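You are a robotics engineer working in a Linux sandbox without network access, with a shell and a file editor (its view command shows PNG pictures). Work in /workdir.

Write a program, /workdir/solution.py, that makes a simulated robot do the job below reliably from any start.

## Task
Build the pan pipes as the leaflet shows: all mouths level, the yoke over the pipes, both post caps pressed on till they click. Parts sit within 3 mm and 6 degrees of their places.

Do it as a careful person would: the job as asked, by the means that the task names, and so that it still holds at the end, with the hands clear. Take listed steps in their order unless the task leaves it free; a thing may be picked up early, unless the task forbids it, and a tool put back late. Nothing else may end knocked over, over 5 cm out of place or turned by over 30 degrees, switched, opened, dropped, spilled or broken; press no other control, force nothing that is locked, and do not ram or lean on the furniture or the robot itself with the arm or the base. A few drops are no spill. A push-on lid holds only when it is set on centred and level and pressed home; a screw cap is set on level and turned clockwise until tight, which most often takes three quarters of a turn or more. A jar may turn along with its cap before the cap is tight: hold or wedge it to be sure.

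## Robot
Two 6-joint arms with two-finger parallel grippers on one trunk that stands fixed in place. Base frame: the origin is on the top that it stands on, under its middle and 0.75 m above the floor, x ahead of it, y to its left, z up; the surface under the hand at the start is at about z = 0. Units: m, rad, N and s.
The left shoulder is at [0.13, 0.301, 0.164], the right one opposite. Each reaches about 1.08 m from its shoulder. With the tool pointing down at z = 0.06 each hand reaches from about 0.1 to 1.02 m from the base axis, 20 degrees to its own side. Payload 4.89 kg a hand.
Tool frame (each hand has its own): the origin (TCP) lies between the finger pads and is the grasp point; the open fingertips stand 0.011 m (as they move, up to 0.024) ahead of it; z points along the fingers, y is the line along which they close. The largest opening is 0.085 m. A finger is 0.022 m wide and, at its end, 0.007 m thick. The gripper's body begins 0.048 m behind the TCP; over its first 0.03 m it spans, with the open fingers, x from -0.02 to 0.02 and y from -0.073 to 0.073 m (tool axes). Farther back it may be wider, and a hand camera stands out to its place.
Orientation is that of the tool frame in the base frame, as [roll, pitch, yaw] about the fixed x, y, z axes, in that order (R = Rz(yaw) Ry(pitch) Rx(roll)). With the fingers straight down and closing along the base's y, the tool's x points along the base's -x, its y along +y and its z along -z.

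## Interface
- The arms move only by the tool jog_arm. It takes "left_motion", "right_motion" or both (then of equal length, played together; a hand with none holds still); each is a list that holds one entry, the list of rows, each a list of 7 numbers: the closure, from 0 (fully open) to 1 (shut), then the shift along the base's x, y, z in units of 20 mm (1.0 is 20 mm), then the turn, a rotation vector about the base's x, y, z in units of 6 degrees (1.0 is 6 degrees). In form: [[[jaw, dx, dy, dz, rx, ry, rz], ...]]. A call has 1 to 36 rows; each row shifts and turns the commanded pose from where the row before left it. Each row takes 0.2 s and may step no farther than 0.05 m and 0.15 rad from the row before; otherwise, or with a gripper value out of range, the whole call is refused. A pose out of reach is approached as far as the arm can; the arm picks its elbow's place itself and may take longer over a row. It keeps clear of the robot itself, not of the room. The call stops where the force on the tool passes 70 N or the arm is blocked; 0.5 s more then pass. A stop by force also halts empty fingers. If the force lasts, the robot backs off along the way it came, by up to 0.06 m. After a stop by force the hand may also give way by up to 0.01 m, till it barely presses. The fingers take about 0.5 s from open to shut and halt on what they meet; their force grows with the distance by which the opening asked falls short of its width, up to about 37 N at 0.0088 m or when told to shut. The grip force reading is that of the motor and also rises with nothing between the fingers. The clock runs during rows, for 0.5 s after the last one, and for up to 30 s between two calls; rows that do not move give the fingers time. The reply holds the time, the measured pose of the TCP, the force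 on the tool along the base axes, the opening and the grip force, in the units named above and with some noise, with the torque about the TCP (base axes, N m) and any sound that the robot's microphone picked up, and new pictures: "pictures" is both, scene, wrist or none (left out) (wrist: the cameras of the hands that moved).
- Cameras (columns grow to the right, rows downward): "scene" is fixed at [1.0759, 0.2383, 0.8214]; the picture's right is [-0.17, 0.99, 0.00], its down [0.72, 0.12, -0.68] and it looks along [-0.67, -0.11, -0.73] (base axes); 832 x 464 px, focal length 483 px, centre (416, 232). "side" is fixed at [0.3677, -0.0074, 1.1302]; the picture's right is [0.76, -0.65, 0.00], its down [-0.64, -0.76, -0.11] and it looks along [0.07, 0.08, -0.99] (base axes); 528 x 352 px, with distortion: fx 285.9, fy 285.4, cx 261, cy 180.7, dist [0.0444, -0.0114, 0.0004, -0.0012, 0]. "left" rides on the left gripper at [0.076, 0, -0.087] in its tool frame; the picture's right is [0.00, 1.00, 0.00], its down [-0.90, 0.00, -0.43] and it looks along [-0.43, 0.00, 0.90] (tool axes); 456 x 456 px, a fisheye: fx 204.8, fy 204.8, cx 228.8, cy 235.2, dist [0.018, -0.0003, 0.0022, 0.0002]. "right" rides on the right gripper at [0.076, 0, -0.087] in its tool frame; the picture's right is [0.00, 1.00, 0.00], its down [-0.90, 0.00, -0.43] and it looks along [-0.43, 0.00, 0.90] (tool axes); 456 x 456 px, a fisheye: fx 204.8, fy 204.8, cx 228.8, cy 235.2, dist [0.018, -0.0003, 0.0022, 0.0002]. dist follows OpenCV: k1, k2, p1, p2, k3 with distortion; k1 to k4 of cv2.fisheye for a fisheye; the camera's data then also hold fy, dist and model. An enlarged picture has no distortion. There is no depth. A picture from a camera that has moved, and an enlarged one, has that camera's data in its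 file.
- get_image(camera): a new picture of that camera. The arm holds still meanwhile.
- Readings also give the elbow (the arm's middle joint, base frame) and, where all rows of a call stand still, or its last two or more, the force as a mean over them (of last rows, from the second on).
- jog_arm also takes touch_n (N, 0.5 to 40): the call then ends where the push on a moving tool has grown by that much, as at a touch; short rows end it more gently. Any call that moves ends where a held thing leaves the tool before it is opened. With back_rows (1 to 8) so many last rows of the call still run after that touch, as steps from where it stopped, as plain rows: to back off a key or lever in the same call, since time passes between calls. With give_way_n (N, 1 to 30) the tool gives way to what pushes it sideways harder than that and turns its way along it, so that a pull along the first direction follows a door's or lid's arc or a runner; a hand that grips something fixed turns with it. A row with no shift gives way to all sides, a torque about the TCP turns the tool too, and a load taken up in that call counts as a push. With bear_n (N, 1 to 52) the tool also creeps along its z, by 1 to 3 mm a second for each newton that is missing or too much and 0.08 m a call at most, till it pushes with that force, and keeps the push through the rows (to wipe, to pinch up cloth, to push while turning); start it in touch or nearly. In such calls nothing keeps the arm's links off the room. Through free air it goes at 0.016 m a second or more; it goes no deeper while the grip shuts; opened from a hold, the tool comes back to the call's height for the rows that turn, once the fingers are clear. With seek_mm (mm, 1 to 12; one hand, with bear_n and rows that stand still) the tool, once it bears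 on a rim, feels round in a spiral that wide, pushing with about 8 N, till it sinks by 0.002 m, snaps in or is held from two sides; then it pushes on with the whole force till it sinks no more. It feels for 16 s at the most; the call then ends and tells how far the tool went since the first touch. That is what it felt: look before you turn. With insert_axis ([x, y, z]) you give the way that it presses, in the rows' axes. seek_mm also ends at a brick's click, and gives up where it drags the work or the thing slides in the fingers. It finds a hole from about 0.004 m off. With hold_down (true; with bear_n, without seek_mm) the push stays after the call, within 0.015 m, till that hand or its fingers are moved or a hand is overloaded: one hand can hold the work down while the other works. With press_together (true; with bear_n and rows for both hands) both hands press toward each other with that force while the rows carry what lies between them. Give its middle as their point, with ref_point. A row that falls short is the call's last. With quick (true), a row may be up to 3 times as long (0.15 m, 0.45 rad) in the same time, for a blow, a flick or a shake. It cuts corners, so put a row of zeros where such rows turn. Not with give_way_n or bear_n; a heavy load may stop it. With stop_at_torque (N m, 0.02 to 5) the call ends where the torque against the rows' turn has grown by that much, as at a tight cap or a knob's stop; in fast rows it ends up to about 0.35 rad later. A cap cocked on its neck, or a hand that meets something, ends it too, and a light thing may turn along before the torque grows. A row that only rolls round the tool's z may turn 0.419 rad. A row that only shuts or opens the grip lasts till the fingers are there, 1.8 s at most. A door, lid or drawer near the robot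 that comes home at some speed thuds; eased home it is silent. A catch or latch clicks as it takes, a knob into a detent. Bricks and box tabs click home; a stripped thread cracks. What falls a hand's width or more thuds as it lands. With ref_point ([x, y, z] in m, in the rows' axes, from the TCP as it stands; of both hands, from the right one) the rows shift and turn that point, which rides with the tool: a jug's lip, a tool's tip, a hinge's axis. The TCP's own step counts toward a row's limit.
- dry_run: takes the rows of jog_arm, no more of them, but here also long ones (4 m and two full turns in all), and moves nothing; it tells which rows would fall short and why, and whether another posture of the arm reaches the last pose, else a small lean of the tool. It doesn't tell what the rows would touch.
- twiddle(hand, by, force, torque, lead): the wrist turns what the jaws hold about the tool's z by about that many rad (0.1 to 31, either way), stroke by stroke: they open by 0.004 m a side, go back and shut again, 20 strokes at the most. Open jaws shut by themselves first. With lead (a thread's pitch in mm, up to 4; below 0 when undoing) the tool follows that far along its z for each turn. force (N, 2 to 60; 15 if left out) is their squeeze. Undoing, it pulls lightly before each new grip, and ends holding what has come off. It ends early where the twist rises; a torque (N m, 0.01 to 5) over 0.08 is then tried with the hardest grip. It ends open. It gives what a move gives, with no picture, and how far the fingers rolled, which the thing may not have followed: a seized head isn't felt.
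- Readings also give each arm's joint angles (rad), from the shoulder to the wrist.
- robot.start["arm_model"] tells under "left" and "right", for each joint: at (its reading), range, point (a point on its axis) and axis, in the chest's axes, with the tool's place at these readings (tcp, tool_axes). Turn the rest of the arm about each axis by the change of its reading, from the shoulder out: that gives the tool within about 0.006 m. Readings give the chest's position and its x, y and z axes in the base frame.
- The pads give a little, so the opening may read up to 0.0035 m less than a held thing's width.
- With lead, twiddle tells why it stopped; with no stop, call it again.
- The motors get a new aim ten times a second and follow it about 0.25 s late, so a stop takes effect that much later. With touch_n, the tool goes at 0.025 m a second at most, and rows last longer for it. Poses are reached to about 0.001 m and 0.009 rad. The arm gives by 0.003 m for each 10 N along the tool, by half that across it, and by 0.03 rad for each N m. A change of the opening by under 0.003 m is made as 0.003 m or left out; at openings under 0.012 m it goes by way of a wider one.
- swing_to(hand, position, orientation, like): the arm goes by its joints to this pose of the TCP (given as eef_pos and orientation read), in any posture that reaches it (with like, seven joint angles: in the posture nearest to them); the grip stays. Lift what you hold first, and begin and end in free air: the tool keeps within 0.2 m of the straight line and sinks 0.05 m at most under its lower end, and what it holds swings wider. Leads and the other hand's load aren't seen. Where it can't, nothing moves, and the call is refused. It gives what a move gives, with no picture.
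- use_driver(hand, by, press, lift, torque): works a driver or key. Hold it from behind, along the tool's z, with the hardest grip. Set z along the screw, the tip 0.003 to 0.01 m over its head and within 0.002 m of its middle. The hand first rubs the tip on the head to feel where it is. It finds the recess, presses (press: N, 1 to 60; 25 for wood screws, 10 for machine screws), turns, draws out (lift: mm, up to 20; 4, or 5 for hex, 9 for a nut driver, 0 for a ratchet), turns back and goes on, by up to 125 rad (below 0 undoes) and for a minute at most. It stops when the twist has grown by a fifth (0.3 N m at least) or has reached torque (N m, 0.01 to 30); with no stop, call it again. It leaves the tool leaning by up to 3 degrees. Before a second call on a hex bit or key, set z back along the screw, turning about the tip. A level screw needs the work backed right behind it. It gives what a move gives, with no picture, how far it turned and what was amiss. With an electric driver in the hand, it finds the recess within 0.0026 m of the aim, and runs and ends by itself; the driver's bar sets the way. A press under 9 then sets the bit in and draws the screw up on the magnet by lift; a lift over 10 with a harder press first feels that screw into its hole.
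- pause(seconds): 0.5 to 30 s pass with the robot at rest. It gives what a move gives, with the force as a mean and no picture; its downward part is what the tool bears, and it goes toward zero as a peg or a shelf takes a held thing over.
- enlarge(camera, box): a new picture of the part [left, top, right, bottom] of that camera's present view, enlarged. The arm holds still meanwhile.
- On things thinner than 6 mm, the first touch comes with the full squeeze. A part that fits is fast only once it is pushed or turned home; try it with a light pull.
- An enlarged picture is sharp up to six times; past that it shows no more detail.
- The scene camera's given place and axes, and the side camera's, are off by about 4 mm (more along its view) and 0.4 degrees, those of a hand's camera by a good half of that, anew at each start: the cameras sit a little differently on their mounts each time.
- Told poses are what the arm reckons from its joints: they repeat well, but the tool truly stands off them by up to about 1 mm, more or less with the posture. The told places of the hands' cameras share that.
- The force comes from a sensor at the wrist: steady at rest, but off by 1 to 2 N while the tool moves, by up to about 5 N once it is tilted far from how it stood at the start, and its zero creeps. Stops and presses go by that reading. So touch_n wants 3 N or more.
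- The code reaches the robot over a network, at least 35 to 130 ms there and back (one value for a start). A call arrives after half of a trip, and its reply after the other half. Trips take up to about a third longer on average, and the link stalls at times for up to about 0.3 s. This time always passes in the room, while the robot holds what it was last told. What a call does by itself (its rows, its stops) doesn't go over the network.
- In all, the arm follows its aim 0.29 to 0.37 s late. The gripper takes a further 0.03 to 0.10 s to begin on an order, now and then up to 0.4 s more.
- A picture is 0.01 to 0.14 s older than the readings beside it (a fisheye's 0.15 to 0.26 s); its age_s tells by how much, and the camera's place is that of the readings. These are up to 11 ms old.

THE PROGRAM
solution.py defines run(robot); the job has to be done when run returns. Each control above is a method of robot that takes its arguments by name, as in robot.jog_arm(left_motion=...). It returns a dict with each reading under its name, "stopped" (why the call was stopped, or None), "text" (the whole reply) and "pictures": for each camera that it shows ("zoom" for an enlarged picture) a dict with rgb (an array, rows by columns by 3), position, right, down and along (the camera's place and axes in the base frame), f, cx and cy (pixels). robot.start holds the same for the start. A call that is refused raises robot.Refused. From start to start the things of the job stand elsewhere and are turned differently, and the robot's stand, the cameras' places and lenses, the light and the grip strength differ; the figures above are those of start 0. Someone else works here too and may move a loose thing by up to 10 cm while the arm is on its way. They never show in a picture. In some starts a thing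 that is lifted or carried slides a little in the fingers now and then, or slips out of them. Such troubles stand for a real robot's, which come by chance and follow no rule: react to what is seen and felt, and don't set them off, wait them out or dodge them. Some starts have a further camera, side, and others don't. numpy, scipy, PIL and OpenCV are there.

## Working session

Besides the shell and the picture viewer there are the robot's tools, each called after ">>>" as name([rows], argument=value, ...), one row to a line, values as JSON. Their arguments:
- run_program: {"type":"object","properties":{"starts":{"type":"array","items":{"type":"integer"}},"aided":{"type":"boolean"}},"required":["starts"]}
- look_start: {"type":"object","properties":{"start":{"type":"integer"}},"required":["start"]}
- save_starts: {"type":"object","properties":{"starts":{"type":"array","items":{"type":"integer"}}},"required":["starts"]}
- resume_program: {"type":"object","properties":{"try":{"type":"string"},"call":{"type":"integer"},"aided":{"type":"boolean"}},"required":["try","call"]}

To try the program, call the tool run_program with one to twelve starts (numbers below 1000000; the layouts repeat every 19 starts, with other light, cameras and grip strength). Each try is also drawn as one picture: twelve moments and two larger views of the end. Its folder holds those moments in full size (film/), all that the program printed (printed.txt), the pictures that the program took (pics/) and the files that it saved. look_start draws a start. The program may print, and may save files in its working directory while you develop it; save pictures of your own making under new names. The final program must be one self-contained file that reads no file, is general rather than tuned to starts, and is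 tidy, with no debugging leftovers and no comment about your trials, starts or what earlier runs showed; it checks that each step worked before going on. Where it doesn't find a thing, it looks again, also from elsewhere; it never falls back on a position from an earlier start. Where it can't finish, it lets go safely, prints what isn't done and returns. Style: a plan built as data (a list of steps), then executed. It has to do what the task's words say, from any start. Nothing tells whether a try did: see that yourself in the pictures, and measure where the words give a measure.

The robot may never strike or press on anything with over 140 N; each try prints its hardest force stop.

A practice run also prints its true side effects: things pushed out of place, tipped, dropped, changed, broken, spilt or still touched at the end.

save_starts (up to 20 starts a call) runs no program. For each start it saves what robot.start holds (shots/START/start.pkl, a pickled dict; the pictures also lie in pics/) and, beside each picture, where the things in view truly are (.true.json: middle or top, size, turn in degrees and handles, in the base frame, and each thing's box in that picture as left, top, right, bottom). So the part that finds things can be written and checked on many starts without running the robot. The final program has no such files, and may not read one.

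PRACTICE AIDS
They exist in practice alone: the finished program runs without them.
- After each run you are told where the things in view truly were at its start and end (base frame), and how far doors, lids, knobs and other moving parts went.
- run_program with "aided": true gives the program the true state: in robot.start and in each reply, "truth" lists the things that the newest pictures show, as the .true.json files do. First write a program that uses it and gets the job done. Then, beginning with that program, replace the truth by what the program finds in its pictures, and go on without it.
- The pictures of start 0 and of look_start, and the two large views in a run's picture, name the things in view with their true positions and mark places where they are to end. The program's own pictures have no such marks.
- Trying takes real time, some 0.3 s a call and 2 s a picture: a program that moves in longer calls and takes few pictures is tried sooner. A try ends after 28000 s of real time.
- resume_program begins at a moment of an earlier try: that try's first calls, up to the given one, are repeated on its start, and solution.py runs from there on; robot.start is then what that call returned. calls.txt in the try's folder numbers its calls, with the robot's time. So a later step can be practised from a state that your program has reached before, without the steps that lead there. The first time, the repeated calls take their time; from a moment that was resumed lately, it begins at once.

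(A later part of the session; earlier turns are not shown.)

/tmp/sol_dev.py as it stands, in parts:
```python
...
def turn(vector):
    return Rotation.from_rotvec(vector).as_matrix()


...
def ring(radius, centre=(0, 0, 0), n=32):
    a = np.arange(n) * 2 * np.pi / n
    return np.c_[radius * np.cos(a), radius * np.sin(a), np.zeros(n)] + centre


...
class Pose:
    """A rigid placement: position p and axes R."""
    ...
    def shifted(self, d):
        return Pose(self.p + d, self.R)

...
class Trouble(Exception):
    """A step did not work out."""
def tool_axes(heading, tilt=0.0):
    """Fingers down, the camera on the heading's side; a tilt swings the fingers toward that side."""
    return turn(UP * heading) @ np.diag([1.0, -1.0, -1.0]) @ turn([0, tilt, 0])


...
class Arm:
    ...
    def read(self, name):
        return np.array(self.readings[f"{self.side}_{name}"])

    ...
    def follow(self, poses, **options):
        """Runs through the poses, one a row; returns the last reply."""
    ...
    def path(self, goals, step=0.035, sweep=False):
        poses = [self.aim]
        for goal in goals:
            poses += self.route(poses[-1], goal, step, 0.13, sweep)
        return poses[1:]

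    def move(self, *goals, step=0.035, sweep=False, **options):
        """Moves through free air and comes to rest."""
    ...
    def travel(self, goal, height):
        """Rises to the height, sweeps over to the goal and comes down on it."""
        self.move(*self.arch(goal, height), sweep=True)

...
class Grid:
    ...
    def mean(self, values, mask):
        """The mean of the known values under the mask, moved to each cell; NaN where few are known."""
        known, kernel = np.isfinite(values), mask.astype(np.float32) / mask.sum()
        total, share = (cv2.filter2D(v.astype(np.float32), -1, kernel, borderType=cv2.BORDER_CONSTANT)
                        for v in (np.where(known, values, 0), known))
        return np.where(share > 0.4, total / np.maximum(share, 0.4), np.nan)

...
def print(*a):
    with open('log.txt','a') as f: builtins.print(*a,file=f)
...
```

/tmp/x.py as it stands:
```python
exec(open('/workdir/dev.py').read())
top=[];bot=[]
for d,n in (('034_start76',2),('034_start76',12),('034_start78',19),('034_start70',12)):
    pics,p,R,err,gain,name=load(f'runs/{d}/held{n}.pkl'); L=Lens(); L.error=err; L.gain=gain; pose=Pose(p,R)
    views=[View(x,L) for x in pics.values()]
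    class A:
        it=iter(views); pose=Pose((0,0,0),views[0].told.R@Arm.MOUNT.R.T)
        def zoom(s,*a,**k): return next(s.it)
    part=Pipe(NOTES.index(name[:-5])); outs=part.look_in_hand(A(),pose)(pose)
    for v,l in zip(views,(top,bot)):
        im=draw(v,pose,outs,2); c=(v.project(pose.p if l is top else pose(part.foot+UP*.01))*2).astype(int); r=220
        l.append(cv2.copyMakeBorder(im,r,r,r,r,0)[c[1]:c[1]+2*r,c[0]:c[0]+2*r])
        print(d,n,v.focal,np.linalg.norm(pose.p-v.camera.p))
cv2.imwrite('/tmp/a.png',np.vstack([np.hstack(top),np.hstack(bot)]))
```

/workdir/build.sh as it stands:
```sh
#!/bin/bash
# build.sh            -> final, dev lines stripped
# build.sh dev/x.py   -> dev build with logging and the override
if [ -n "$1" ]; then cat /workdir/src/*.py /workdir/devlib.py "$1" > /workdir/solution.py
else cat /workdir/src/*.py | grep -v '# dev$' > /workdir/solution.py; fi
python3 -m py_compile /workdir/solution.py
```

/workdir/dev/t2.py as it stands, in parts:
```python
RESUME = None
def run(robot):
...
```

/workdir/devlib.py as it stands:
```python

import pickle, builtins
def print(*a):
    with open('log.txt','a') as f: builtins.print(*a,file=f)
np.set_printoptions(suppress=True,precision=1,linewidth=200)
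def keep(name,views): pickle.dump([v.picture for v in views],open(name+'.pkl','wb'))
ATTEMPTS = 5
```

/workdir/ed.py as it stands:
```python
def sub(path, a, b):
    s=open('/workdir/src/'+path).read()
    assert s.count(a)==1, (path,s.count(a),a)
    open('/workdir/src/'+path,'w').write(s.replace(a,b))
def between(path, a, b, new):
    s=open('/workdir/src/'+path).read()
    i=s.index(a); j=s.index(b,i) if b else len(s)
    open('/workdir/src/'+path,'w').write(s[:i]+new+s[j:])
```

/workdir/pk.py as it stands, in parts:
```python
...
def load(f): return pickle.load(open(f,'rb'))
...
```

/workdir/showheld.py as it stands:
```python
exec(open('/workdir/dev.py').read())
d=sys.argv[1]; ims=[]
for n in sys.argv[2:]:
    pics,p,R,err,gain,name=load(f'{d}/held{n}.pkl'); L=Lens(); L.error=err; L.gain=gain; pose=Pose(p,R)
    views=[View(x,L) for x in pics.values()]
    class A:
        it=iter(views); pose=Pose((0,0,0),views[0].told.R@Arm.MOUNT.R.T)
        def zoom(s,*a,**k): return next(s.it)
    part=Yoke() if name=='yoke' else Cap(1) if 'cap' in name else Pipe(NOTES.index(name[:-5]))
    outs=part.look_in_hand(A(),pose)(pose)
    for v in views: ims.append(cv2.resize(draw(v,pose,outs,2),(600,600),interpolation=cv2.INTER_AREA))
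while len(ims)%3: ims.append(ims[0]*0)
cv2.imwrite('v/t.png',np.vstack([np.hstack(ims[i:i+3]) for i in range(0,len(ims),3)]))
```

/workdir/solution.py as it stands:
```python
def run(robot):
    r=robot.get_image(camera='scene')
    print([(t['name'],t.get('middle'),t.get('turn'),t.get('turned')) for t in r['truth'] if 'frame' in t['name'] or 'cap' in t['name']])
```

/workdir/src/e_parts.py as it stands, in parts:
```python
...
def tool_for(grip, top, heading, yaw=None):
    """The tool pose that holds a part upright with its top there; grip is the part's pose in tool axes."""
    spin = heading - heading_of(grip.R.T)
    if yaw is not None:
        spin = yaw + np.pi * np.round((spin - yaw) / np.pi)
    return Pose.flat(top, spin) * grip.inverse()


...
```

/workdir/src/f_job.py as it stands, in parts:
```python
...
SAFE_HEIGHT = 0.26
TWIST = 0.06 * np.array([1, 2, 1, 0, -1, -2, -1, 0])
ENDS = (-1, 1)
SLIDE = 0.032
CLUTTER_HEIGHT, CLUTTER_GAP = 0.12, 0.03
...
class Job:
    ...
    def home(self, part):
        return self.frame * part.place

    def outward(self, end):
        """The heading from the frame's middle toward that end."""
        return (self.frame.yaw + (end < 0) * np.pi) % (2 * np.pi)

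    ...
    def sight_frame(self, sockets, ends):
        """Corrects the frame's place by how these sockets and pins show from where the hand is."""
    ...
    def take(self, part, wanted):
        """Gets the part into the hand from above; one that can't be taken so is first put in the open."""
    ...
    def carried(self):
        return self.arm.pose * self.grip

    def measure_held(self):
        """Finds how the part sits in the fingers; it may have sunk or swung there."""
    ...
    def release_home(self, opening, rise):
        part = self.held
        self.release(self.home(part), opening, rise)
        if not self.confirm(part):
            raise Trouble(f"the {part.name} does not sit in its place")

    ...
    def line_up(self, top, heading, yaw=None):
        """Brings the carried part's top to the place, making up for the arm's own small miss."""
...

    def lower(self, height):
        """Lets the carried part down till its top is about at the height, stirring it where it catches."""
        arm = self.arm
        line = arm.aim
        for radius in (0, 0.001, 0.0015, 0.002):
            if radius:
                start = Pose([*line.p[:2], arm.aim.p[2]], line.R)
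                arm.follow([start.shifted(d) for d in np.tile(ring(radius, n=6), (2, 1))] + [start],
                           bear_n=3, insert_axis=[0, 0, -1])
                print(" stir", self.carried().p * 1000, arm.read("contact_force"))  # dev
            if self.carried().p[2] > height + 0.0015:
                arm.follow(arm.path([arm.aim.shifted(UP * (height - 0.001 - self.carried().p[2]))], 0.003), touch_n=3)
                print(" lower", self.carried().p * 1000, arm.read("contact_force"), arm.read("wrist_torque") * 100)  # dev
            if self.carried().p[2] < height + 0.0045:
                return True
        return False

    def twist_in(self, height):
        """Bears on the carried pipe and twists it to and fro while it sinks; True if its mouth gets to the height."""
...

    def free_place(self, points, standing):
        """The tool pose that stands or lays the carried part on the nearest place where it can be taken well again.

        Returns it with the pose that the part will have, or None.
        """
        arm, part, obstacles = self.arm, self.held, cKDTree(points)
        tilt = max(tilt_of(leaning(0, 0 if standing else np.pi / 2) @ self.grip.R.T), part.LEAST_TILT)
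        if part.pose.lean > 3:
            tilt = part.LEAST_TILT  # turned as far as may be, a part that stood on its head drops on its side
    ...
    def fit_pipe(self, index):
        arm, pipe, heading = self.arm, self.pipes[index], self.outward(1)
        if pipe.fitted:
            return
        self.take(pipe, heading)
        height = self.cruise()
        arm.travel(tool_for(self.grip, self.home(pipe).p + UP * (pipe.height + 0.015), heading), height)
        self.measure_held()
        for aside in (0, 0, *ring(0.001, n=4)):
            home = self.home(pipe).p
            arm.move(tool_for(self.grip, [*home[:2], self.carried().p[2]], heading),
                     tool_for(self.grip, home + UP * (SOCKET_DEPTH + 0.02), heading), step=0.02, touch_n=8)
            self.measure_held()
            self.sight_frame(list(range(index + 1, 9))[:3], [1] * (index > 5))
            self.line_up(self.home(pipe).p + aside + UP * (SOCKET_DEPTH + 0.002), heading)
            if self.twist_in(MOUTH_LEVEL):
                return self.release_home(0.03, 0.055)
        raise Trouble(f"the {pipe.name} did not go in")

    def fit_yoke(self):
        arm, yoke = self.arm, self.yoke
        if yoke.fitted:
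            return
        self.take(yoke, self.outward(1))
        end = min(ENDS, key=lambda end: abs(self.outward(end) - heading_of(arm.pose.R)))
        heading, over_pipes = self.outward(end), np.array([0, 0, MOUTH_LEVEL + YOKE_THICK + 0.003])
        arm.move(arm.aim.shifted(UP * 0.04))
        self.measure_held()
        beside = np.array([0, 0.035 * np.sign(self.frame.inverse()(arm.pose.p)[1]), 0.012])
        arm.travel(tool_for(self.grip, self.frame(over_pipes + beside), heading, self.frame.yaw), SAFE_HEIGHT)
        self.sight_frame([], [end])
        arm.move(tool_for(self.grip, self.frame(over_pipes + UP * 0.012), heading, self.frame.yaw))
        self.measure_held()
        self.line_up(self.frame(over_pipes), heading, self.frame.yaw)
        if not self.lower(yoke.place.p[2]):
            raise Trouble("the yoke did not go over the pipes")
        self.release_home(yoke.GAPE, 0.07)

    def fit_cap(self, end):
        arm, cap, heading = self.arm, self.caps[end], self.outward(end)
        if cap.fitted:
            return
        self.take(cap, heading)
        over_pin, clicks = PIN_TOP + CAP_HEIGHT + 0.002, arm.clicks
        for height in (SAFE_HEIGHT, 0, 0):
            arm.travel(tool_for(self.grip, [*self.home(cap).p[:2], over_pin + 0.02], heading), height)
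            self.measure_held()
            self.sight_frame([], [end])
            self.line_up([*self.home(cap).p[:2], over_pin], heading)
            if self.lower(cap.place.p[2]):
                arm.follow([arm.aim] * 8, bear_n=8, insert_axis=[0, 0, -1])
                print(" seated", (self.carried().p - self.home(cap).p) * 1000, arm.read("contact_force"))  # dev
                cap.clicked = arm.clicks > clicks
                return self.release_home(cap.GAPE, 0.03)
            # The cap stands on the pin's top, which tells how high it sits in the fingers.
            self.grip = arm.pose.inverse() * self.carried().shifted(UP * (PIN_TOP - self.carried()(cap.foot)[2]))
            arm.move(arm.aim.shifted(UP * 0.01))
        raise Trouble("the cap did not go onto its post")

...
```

>>> resume_program(try="037_start105", call=336, aided=true)

```text
start 105: the program ran to its end; ended at 560 s after 1 calls; force stops 0; side effects: none; picture: runs/038_start105/film.png
truly, at the start (base frame, m): do pipe middle [0.405, 0.37, 0.096], turned -90.0 degrees; re pipe middle [0.305, -0.05, 0.087], turned -90.0 degrees; mi pipe middle [0.305, 0.44, 0.079], turned -90.0 degrees; fa pipe middle [0.405, -0.12, 0.075], turned -90.0 degrees; sol pipe middle [0.305, 0.37, 0.069], turned -90.0 degrees; la pipe middle [0.305, -0.19, 0.063], turned -90.0 degrees; si pipe middle [0.305, 0.51, 0.057], turned -90.0 degrees; high do pipe middle [0.405, -0.05, 0.055], turned -90.0 degrees; high re pipe middle [0.405, 0.44, 0.051], turned -90.0 degrees; pipe yoke middle [0.215, 0.16, 0.025], turned -90.0 degrees; post cap middle [0.146, 0.188, 0.008], turned 139.0 degrees; post cap middle [0.287, 0.201, 0.017], turned -126.0 degrees; bar lamp arm middle [0.475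, 0.946, 0.322], turned to -0.0 degrees (shut 0.0, open 50.0); pan pipe frame middle [0.36, 0.16, 0.09], turned -90.0 degrees; bar lamp middle [0.475, 0.845, 0.142], turned 0.0 degrees; pan pipe work board middle [0.325, 0.16, 0.016], turned -90.0 degrees
truly, at the end (base frame, m): do pipe middle [0.356, 0.24, 0.11], turned -69.0 degrees; re pipe middle [0.356, 0.22, 0.119], turned -105.0 degrees; mi pipe middle [0.357, 0.2, 0.127], turned -89.0 degrees; fa pipe middle [0.357, 0.179, 0.131], turned -89.0 degrees; sol pipe middle [0.358, 0.158, 0.137], turned -89.0 degrees; la pipe middle [0.358, 0.138, 0.143], turned -88.0 degrees; si pipe middle [0.359, 0.118, 0.148], turned -78.0 degrees; high do pipe middle [0.359, 0.097, 0.151], turned -89.0 degrees; high re pipe middle [0.36, 0.077, 0.155], turned -89.0 degrees; pipe yoke middle [0.358, 0.158, 0.159], turned -89.0 degrees; post cap middle [0.36, 0.052, 0.172], turned 139.0 degrees; post cap middle [0.355, 0.265, 0.171], turned -87.0 degrees; pan pipe frame middle [0.357, 0.159, 0.09], turned -89.0 degrees; pan pipe work board middle [0.325, 0.16, 0.016], turned -90.0 degrees; battery charger middle [0.578, 0.07, 0.014], turned -90.0 degrees; rubber stamp middle [0.23, -1.0, 0.034], turned -90.0 degrees
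truly, parts that move: bar lamp arm turns from 0 (shut) to 50 (open) degrees: -0 at the start, -0 to -0 on the way, -0 at the end; electric pencil sharpener start key slides from 0 (shut) to 3 (open) mm: -0 at the start, -0 to -0 on the way, -0 at the end; electric pencil sharpener shavings drawer slides from 0 (shut) to 70 (open) mm: 0 at the start, 0 to 0 on the way, 0 at the end; label printer battery cover turns from 0 (shut) to 115 (open) degrees: 0 at the start, 0 to 0 on the way, 0 at the end; label printer letter q key slides from 0 (shut) to 3 (open) mm: -0 at the start, -0 to -0 on the way, -0 at the end; label printer letter w key slides from 0 (shut) to 3 (open) mm: -0 at the start, -0 to -0 on the way, -0 at the end; label printer letter a key slides from 0 (shut) to 3 (open) mm: -0 at the start, -0 to -0 on the way, -0 at the end; label printer letter z key slides from 0 (shut) to 3 (open) mm: -0 at the start, -0 to -0 on the way, -0 at the end
[('post cap', None, None, None), ('post cap', None, None, None), ('pan pipe frame', None, None, None)]
```

```bash
cd /workdir && grep -n " 498\.[0-9]" runs/037_start105/calls.txt; python3 - <<'EOF'
import json,glob
f=sorted(glob.glob('/workdir/shots/*/pics/*scene*.true.json')+glob.glob('/workdir/shots/*/*scene*.true.json'))[0]
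d=json.load(open(f)); d=d if isinstance(d,list) else d.get('things',d)
print([t for t in d if 'frame' in str(t)][:1])
EOF
cat > dev/t9.py <<'EOF'
def frame_truth(robot):
    r=robot.get_image(camera='scene')
    return [{k:v for k,v in t.items() if k not in('name','box','size')} for t in r['truth'] if 'frame' in t['name']]
def experiment(job):
    arm,cap,end=job.arm,job.caps[1],1; heading=job.outward(1)
    job.take(cap,heading); over=PIN_TOP+CAP_HEIGHT+0.002
    arm.travel(tool_for(job.grip,[*job.home(cap).p[:2],over+0.02],heading),SAFE_HEIGHT)
    down=dict(insert_axis=[0,0,-1])
    def twist(**k): axes=arm.aim.R; return arm.follow([Pose(arm.aim.p,turn(UP*a)@axes) for a in np.tile(TWIST,2)],**down,**k)
    ways={'twist':lambda:twist(bear_n=3),
          'give':lambda:arm.follow([arm.aim]*14,bear_n=4,give_way_n=1.5,**down),
          'twistgive':lambda:twist(bear_n=4,give_way_n=1.5),
          'stir':lambda:arm.follow([arm.aim.shifted(d) for d in np.tile(ring(0.001,n=6),(2,1))]+[arm.aim],bear_n=3,**down)}
    for name,way in ways.items():
        for k in range(8):
            arm.move(tool_for(job.grip,[*job.home(cap).p[:2],over+0.02],heading))
            job.measure_held(); job.sight_frame([],[end])
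            a=k*2.4; off=(0.0005,0.001)[k%2]*np.array([np.cos(a),np.sin(a),0])
            job.line_up(np.r_[job.home(cap).p[:2],over]+off,heading)
            real=(job.carried().p-job.home(cap).p)*1000
            arm.follow(arm.path([arm.aim.shifted(UP*(cap.place.p[2]+0.002-job.carried().p[2]))],0.003),touch_n=3)
            z0=(job.carried().p-job.home(cap).p)[2]*1000; t=arm.readings['time']; note=''
            if z0>4.5:
                try: way()
                except job.robot.Refused as e: note=str(e)[:150]
            print('TRIAL',name,real[:2],round(z0,1),(job.carried().p-job.home(cap).p)*1000,arm.read('contact_force'),round(np.degrees(job.carried().lean),1),round(arm.readings['time']-t,1),note)
            arm.move(arm.aim.shifted(UP*0.015))
        print('TRIAL',frame_truth(job.robot))
PLAN=PLAN[:14]+[('experiment',experiment)]
ATTEMPTS=1
EOF
sed "s/^RESUME = None/RESUME = ('037_start105',14)/" dev/t2.py >> dev/t9.py; ./build.sh dev/t9.py
```

```text
297:297 498.2 s jog_arm
298:298 498.3 s enlarge
[]
```

>>> resume_program(try="037_start105", call=298, aided=true)

```text
start 105: the program ran to its end; ended at 911 s after 281 calls; force stops 0; side effects: pan cap0 is still touched; picture: runs/039_start105/film.png
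truly, at the start (base frame, m): do pipe middle [0.405, 0.37, 0.096], turned -90.0 degrees; re pipe middle [0.305, -0.05, 0.087], turned -90.0 degrees; mi pipe middle [0.305, 0.44, 0.079], turned -90.0 degrees; fa pipe middle [0.405, -0.12, 0.075], turned -90.0 degrees; sol pipe middle [0.305, 0.37, 0.069], turned -90.0 degrees; la pipe middle [0.305, -0.19, 0.063], turned -90.0 degrees; si pipe middle [0.305, 0.51, 0.057], turned -90.0 degrees; high do pipe middle [0.405, -0.05, 0.055], turned -90.0 degrees; high re pipe middle [0.405, 0.44, 0.051], turned -90.0 degrees; pipe yoke middle [0.215, 0.16, 0.025], turned -90.0 degrees; post cap middle [0.146, 0.188, 0.008], turned 139.0 degrees; post cap middle [0.287, 0.201, 0.017], turned -126.0 degrees; bar lamp arm middle [0.475, 0.946, 0.322], turned to -0.0 degrees (shut 0.0, open 50.0); pan pipe frame middle [0.36, 0.16, 0.09], turned -90.0 degrees; bar lamp middle [0.475, 0.845, 0.142], turned 0.0 degrees; pan pipe work board middle [0.325, 0.16, 0.016], turned -90.0 degrees
truly, at the end (base frame, m): do pipe middle [0.361, 0.241, 0.11], turned -70.0 degrees; re pipe middle [0.36, 0.221, 0.119], turned -106.0 degrees; mi pipe middle [0.361, 0.2, 0.127], turned -90.0 degrees; fa pipe middle [0.361, 0.179, 0.131], turned -90.0 degrees; sol pipe middle [0.361, 0.159, 0.137], turned -90.0 degrees; la pipe middle [0.36, 0.138, 0.143], turned -90.0 degrees; si pipe middle [0.36, 0.118, 0.148], turned -79.0 degrees; high do pipe middle [0.36, 0.098, 0.151], turned -90.0 degrees; high re pipe middle [0.361, 0.077, 0.155], turned -90.0 degrees; pipe yoke middle [0.361, 0.158, 0.159], turned -90.0 degrees; post cap middle [0.36, 0.051, 0.193], turned 145.0 degrees; post cap middle [0.36, 0.265, 0.171], turned -89.0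 degrees; pan pipe frame middle [0.36, 0.159, 0.09], turned -90.0 degrees; pan pipe work board middle [0.325, 0.16, 0.016], turned -90.0 degrees; battery charger middle [0.578, 0.07, 0.014], turned -90.0 degrees; rubber stamp middle [0.23, -1.0, 0.034], turned -90.0 degrees
truly, parts that move: bar lamp arm turns from 0 (shut) to 50 (open) degrees: -0 at the start, -0 to -0 on the way, -0 at the end; electric pencil sharpener start key slides from 0 (shut) to 3 (open) mm: -0 at the start, -0 to -0 on the way, -0 at the end; electric pencil sharpener shavings drawer slides from 0 (shut) to 70 (open) mm: 0 at the start, 0 to 0 on the way, 0 at the end; label printer battery cover turns from 0 (shut) to 115 (open) degrees: 0 at the start, 0 to 0 on the way, 0 at the end; label printer letter q key slides from 0 (shut) to 3 (open) mm: -0 at the start, -0 to -0 on the way, -0 at the end; label printer letter w key slides from 0 (shut) to 3 (open) mm: -0 at the start, -0 to -0 on the way, -0 at the end; label printer letter a key slides from 0 (shut) to 3 (open) mm: -0 at the start, -0 to -0 on the way, -0 at the end; label printer letter z key slides from 0 (shut) to 3 (open) mm: -0 at the start, -0 to -0 on the way, -0 at the end
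```

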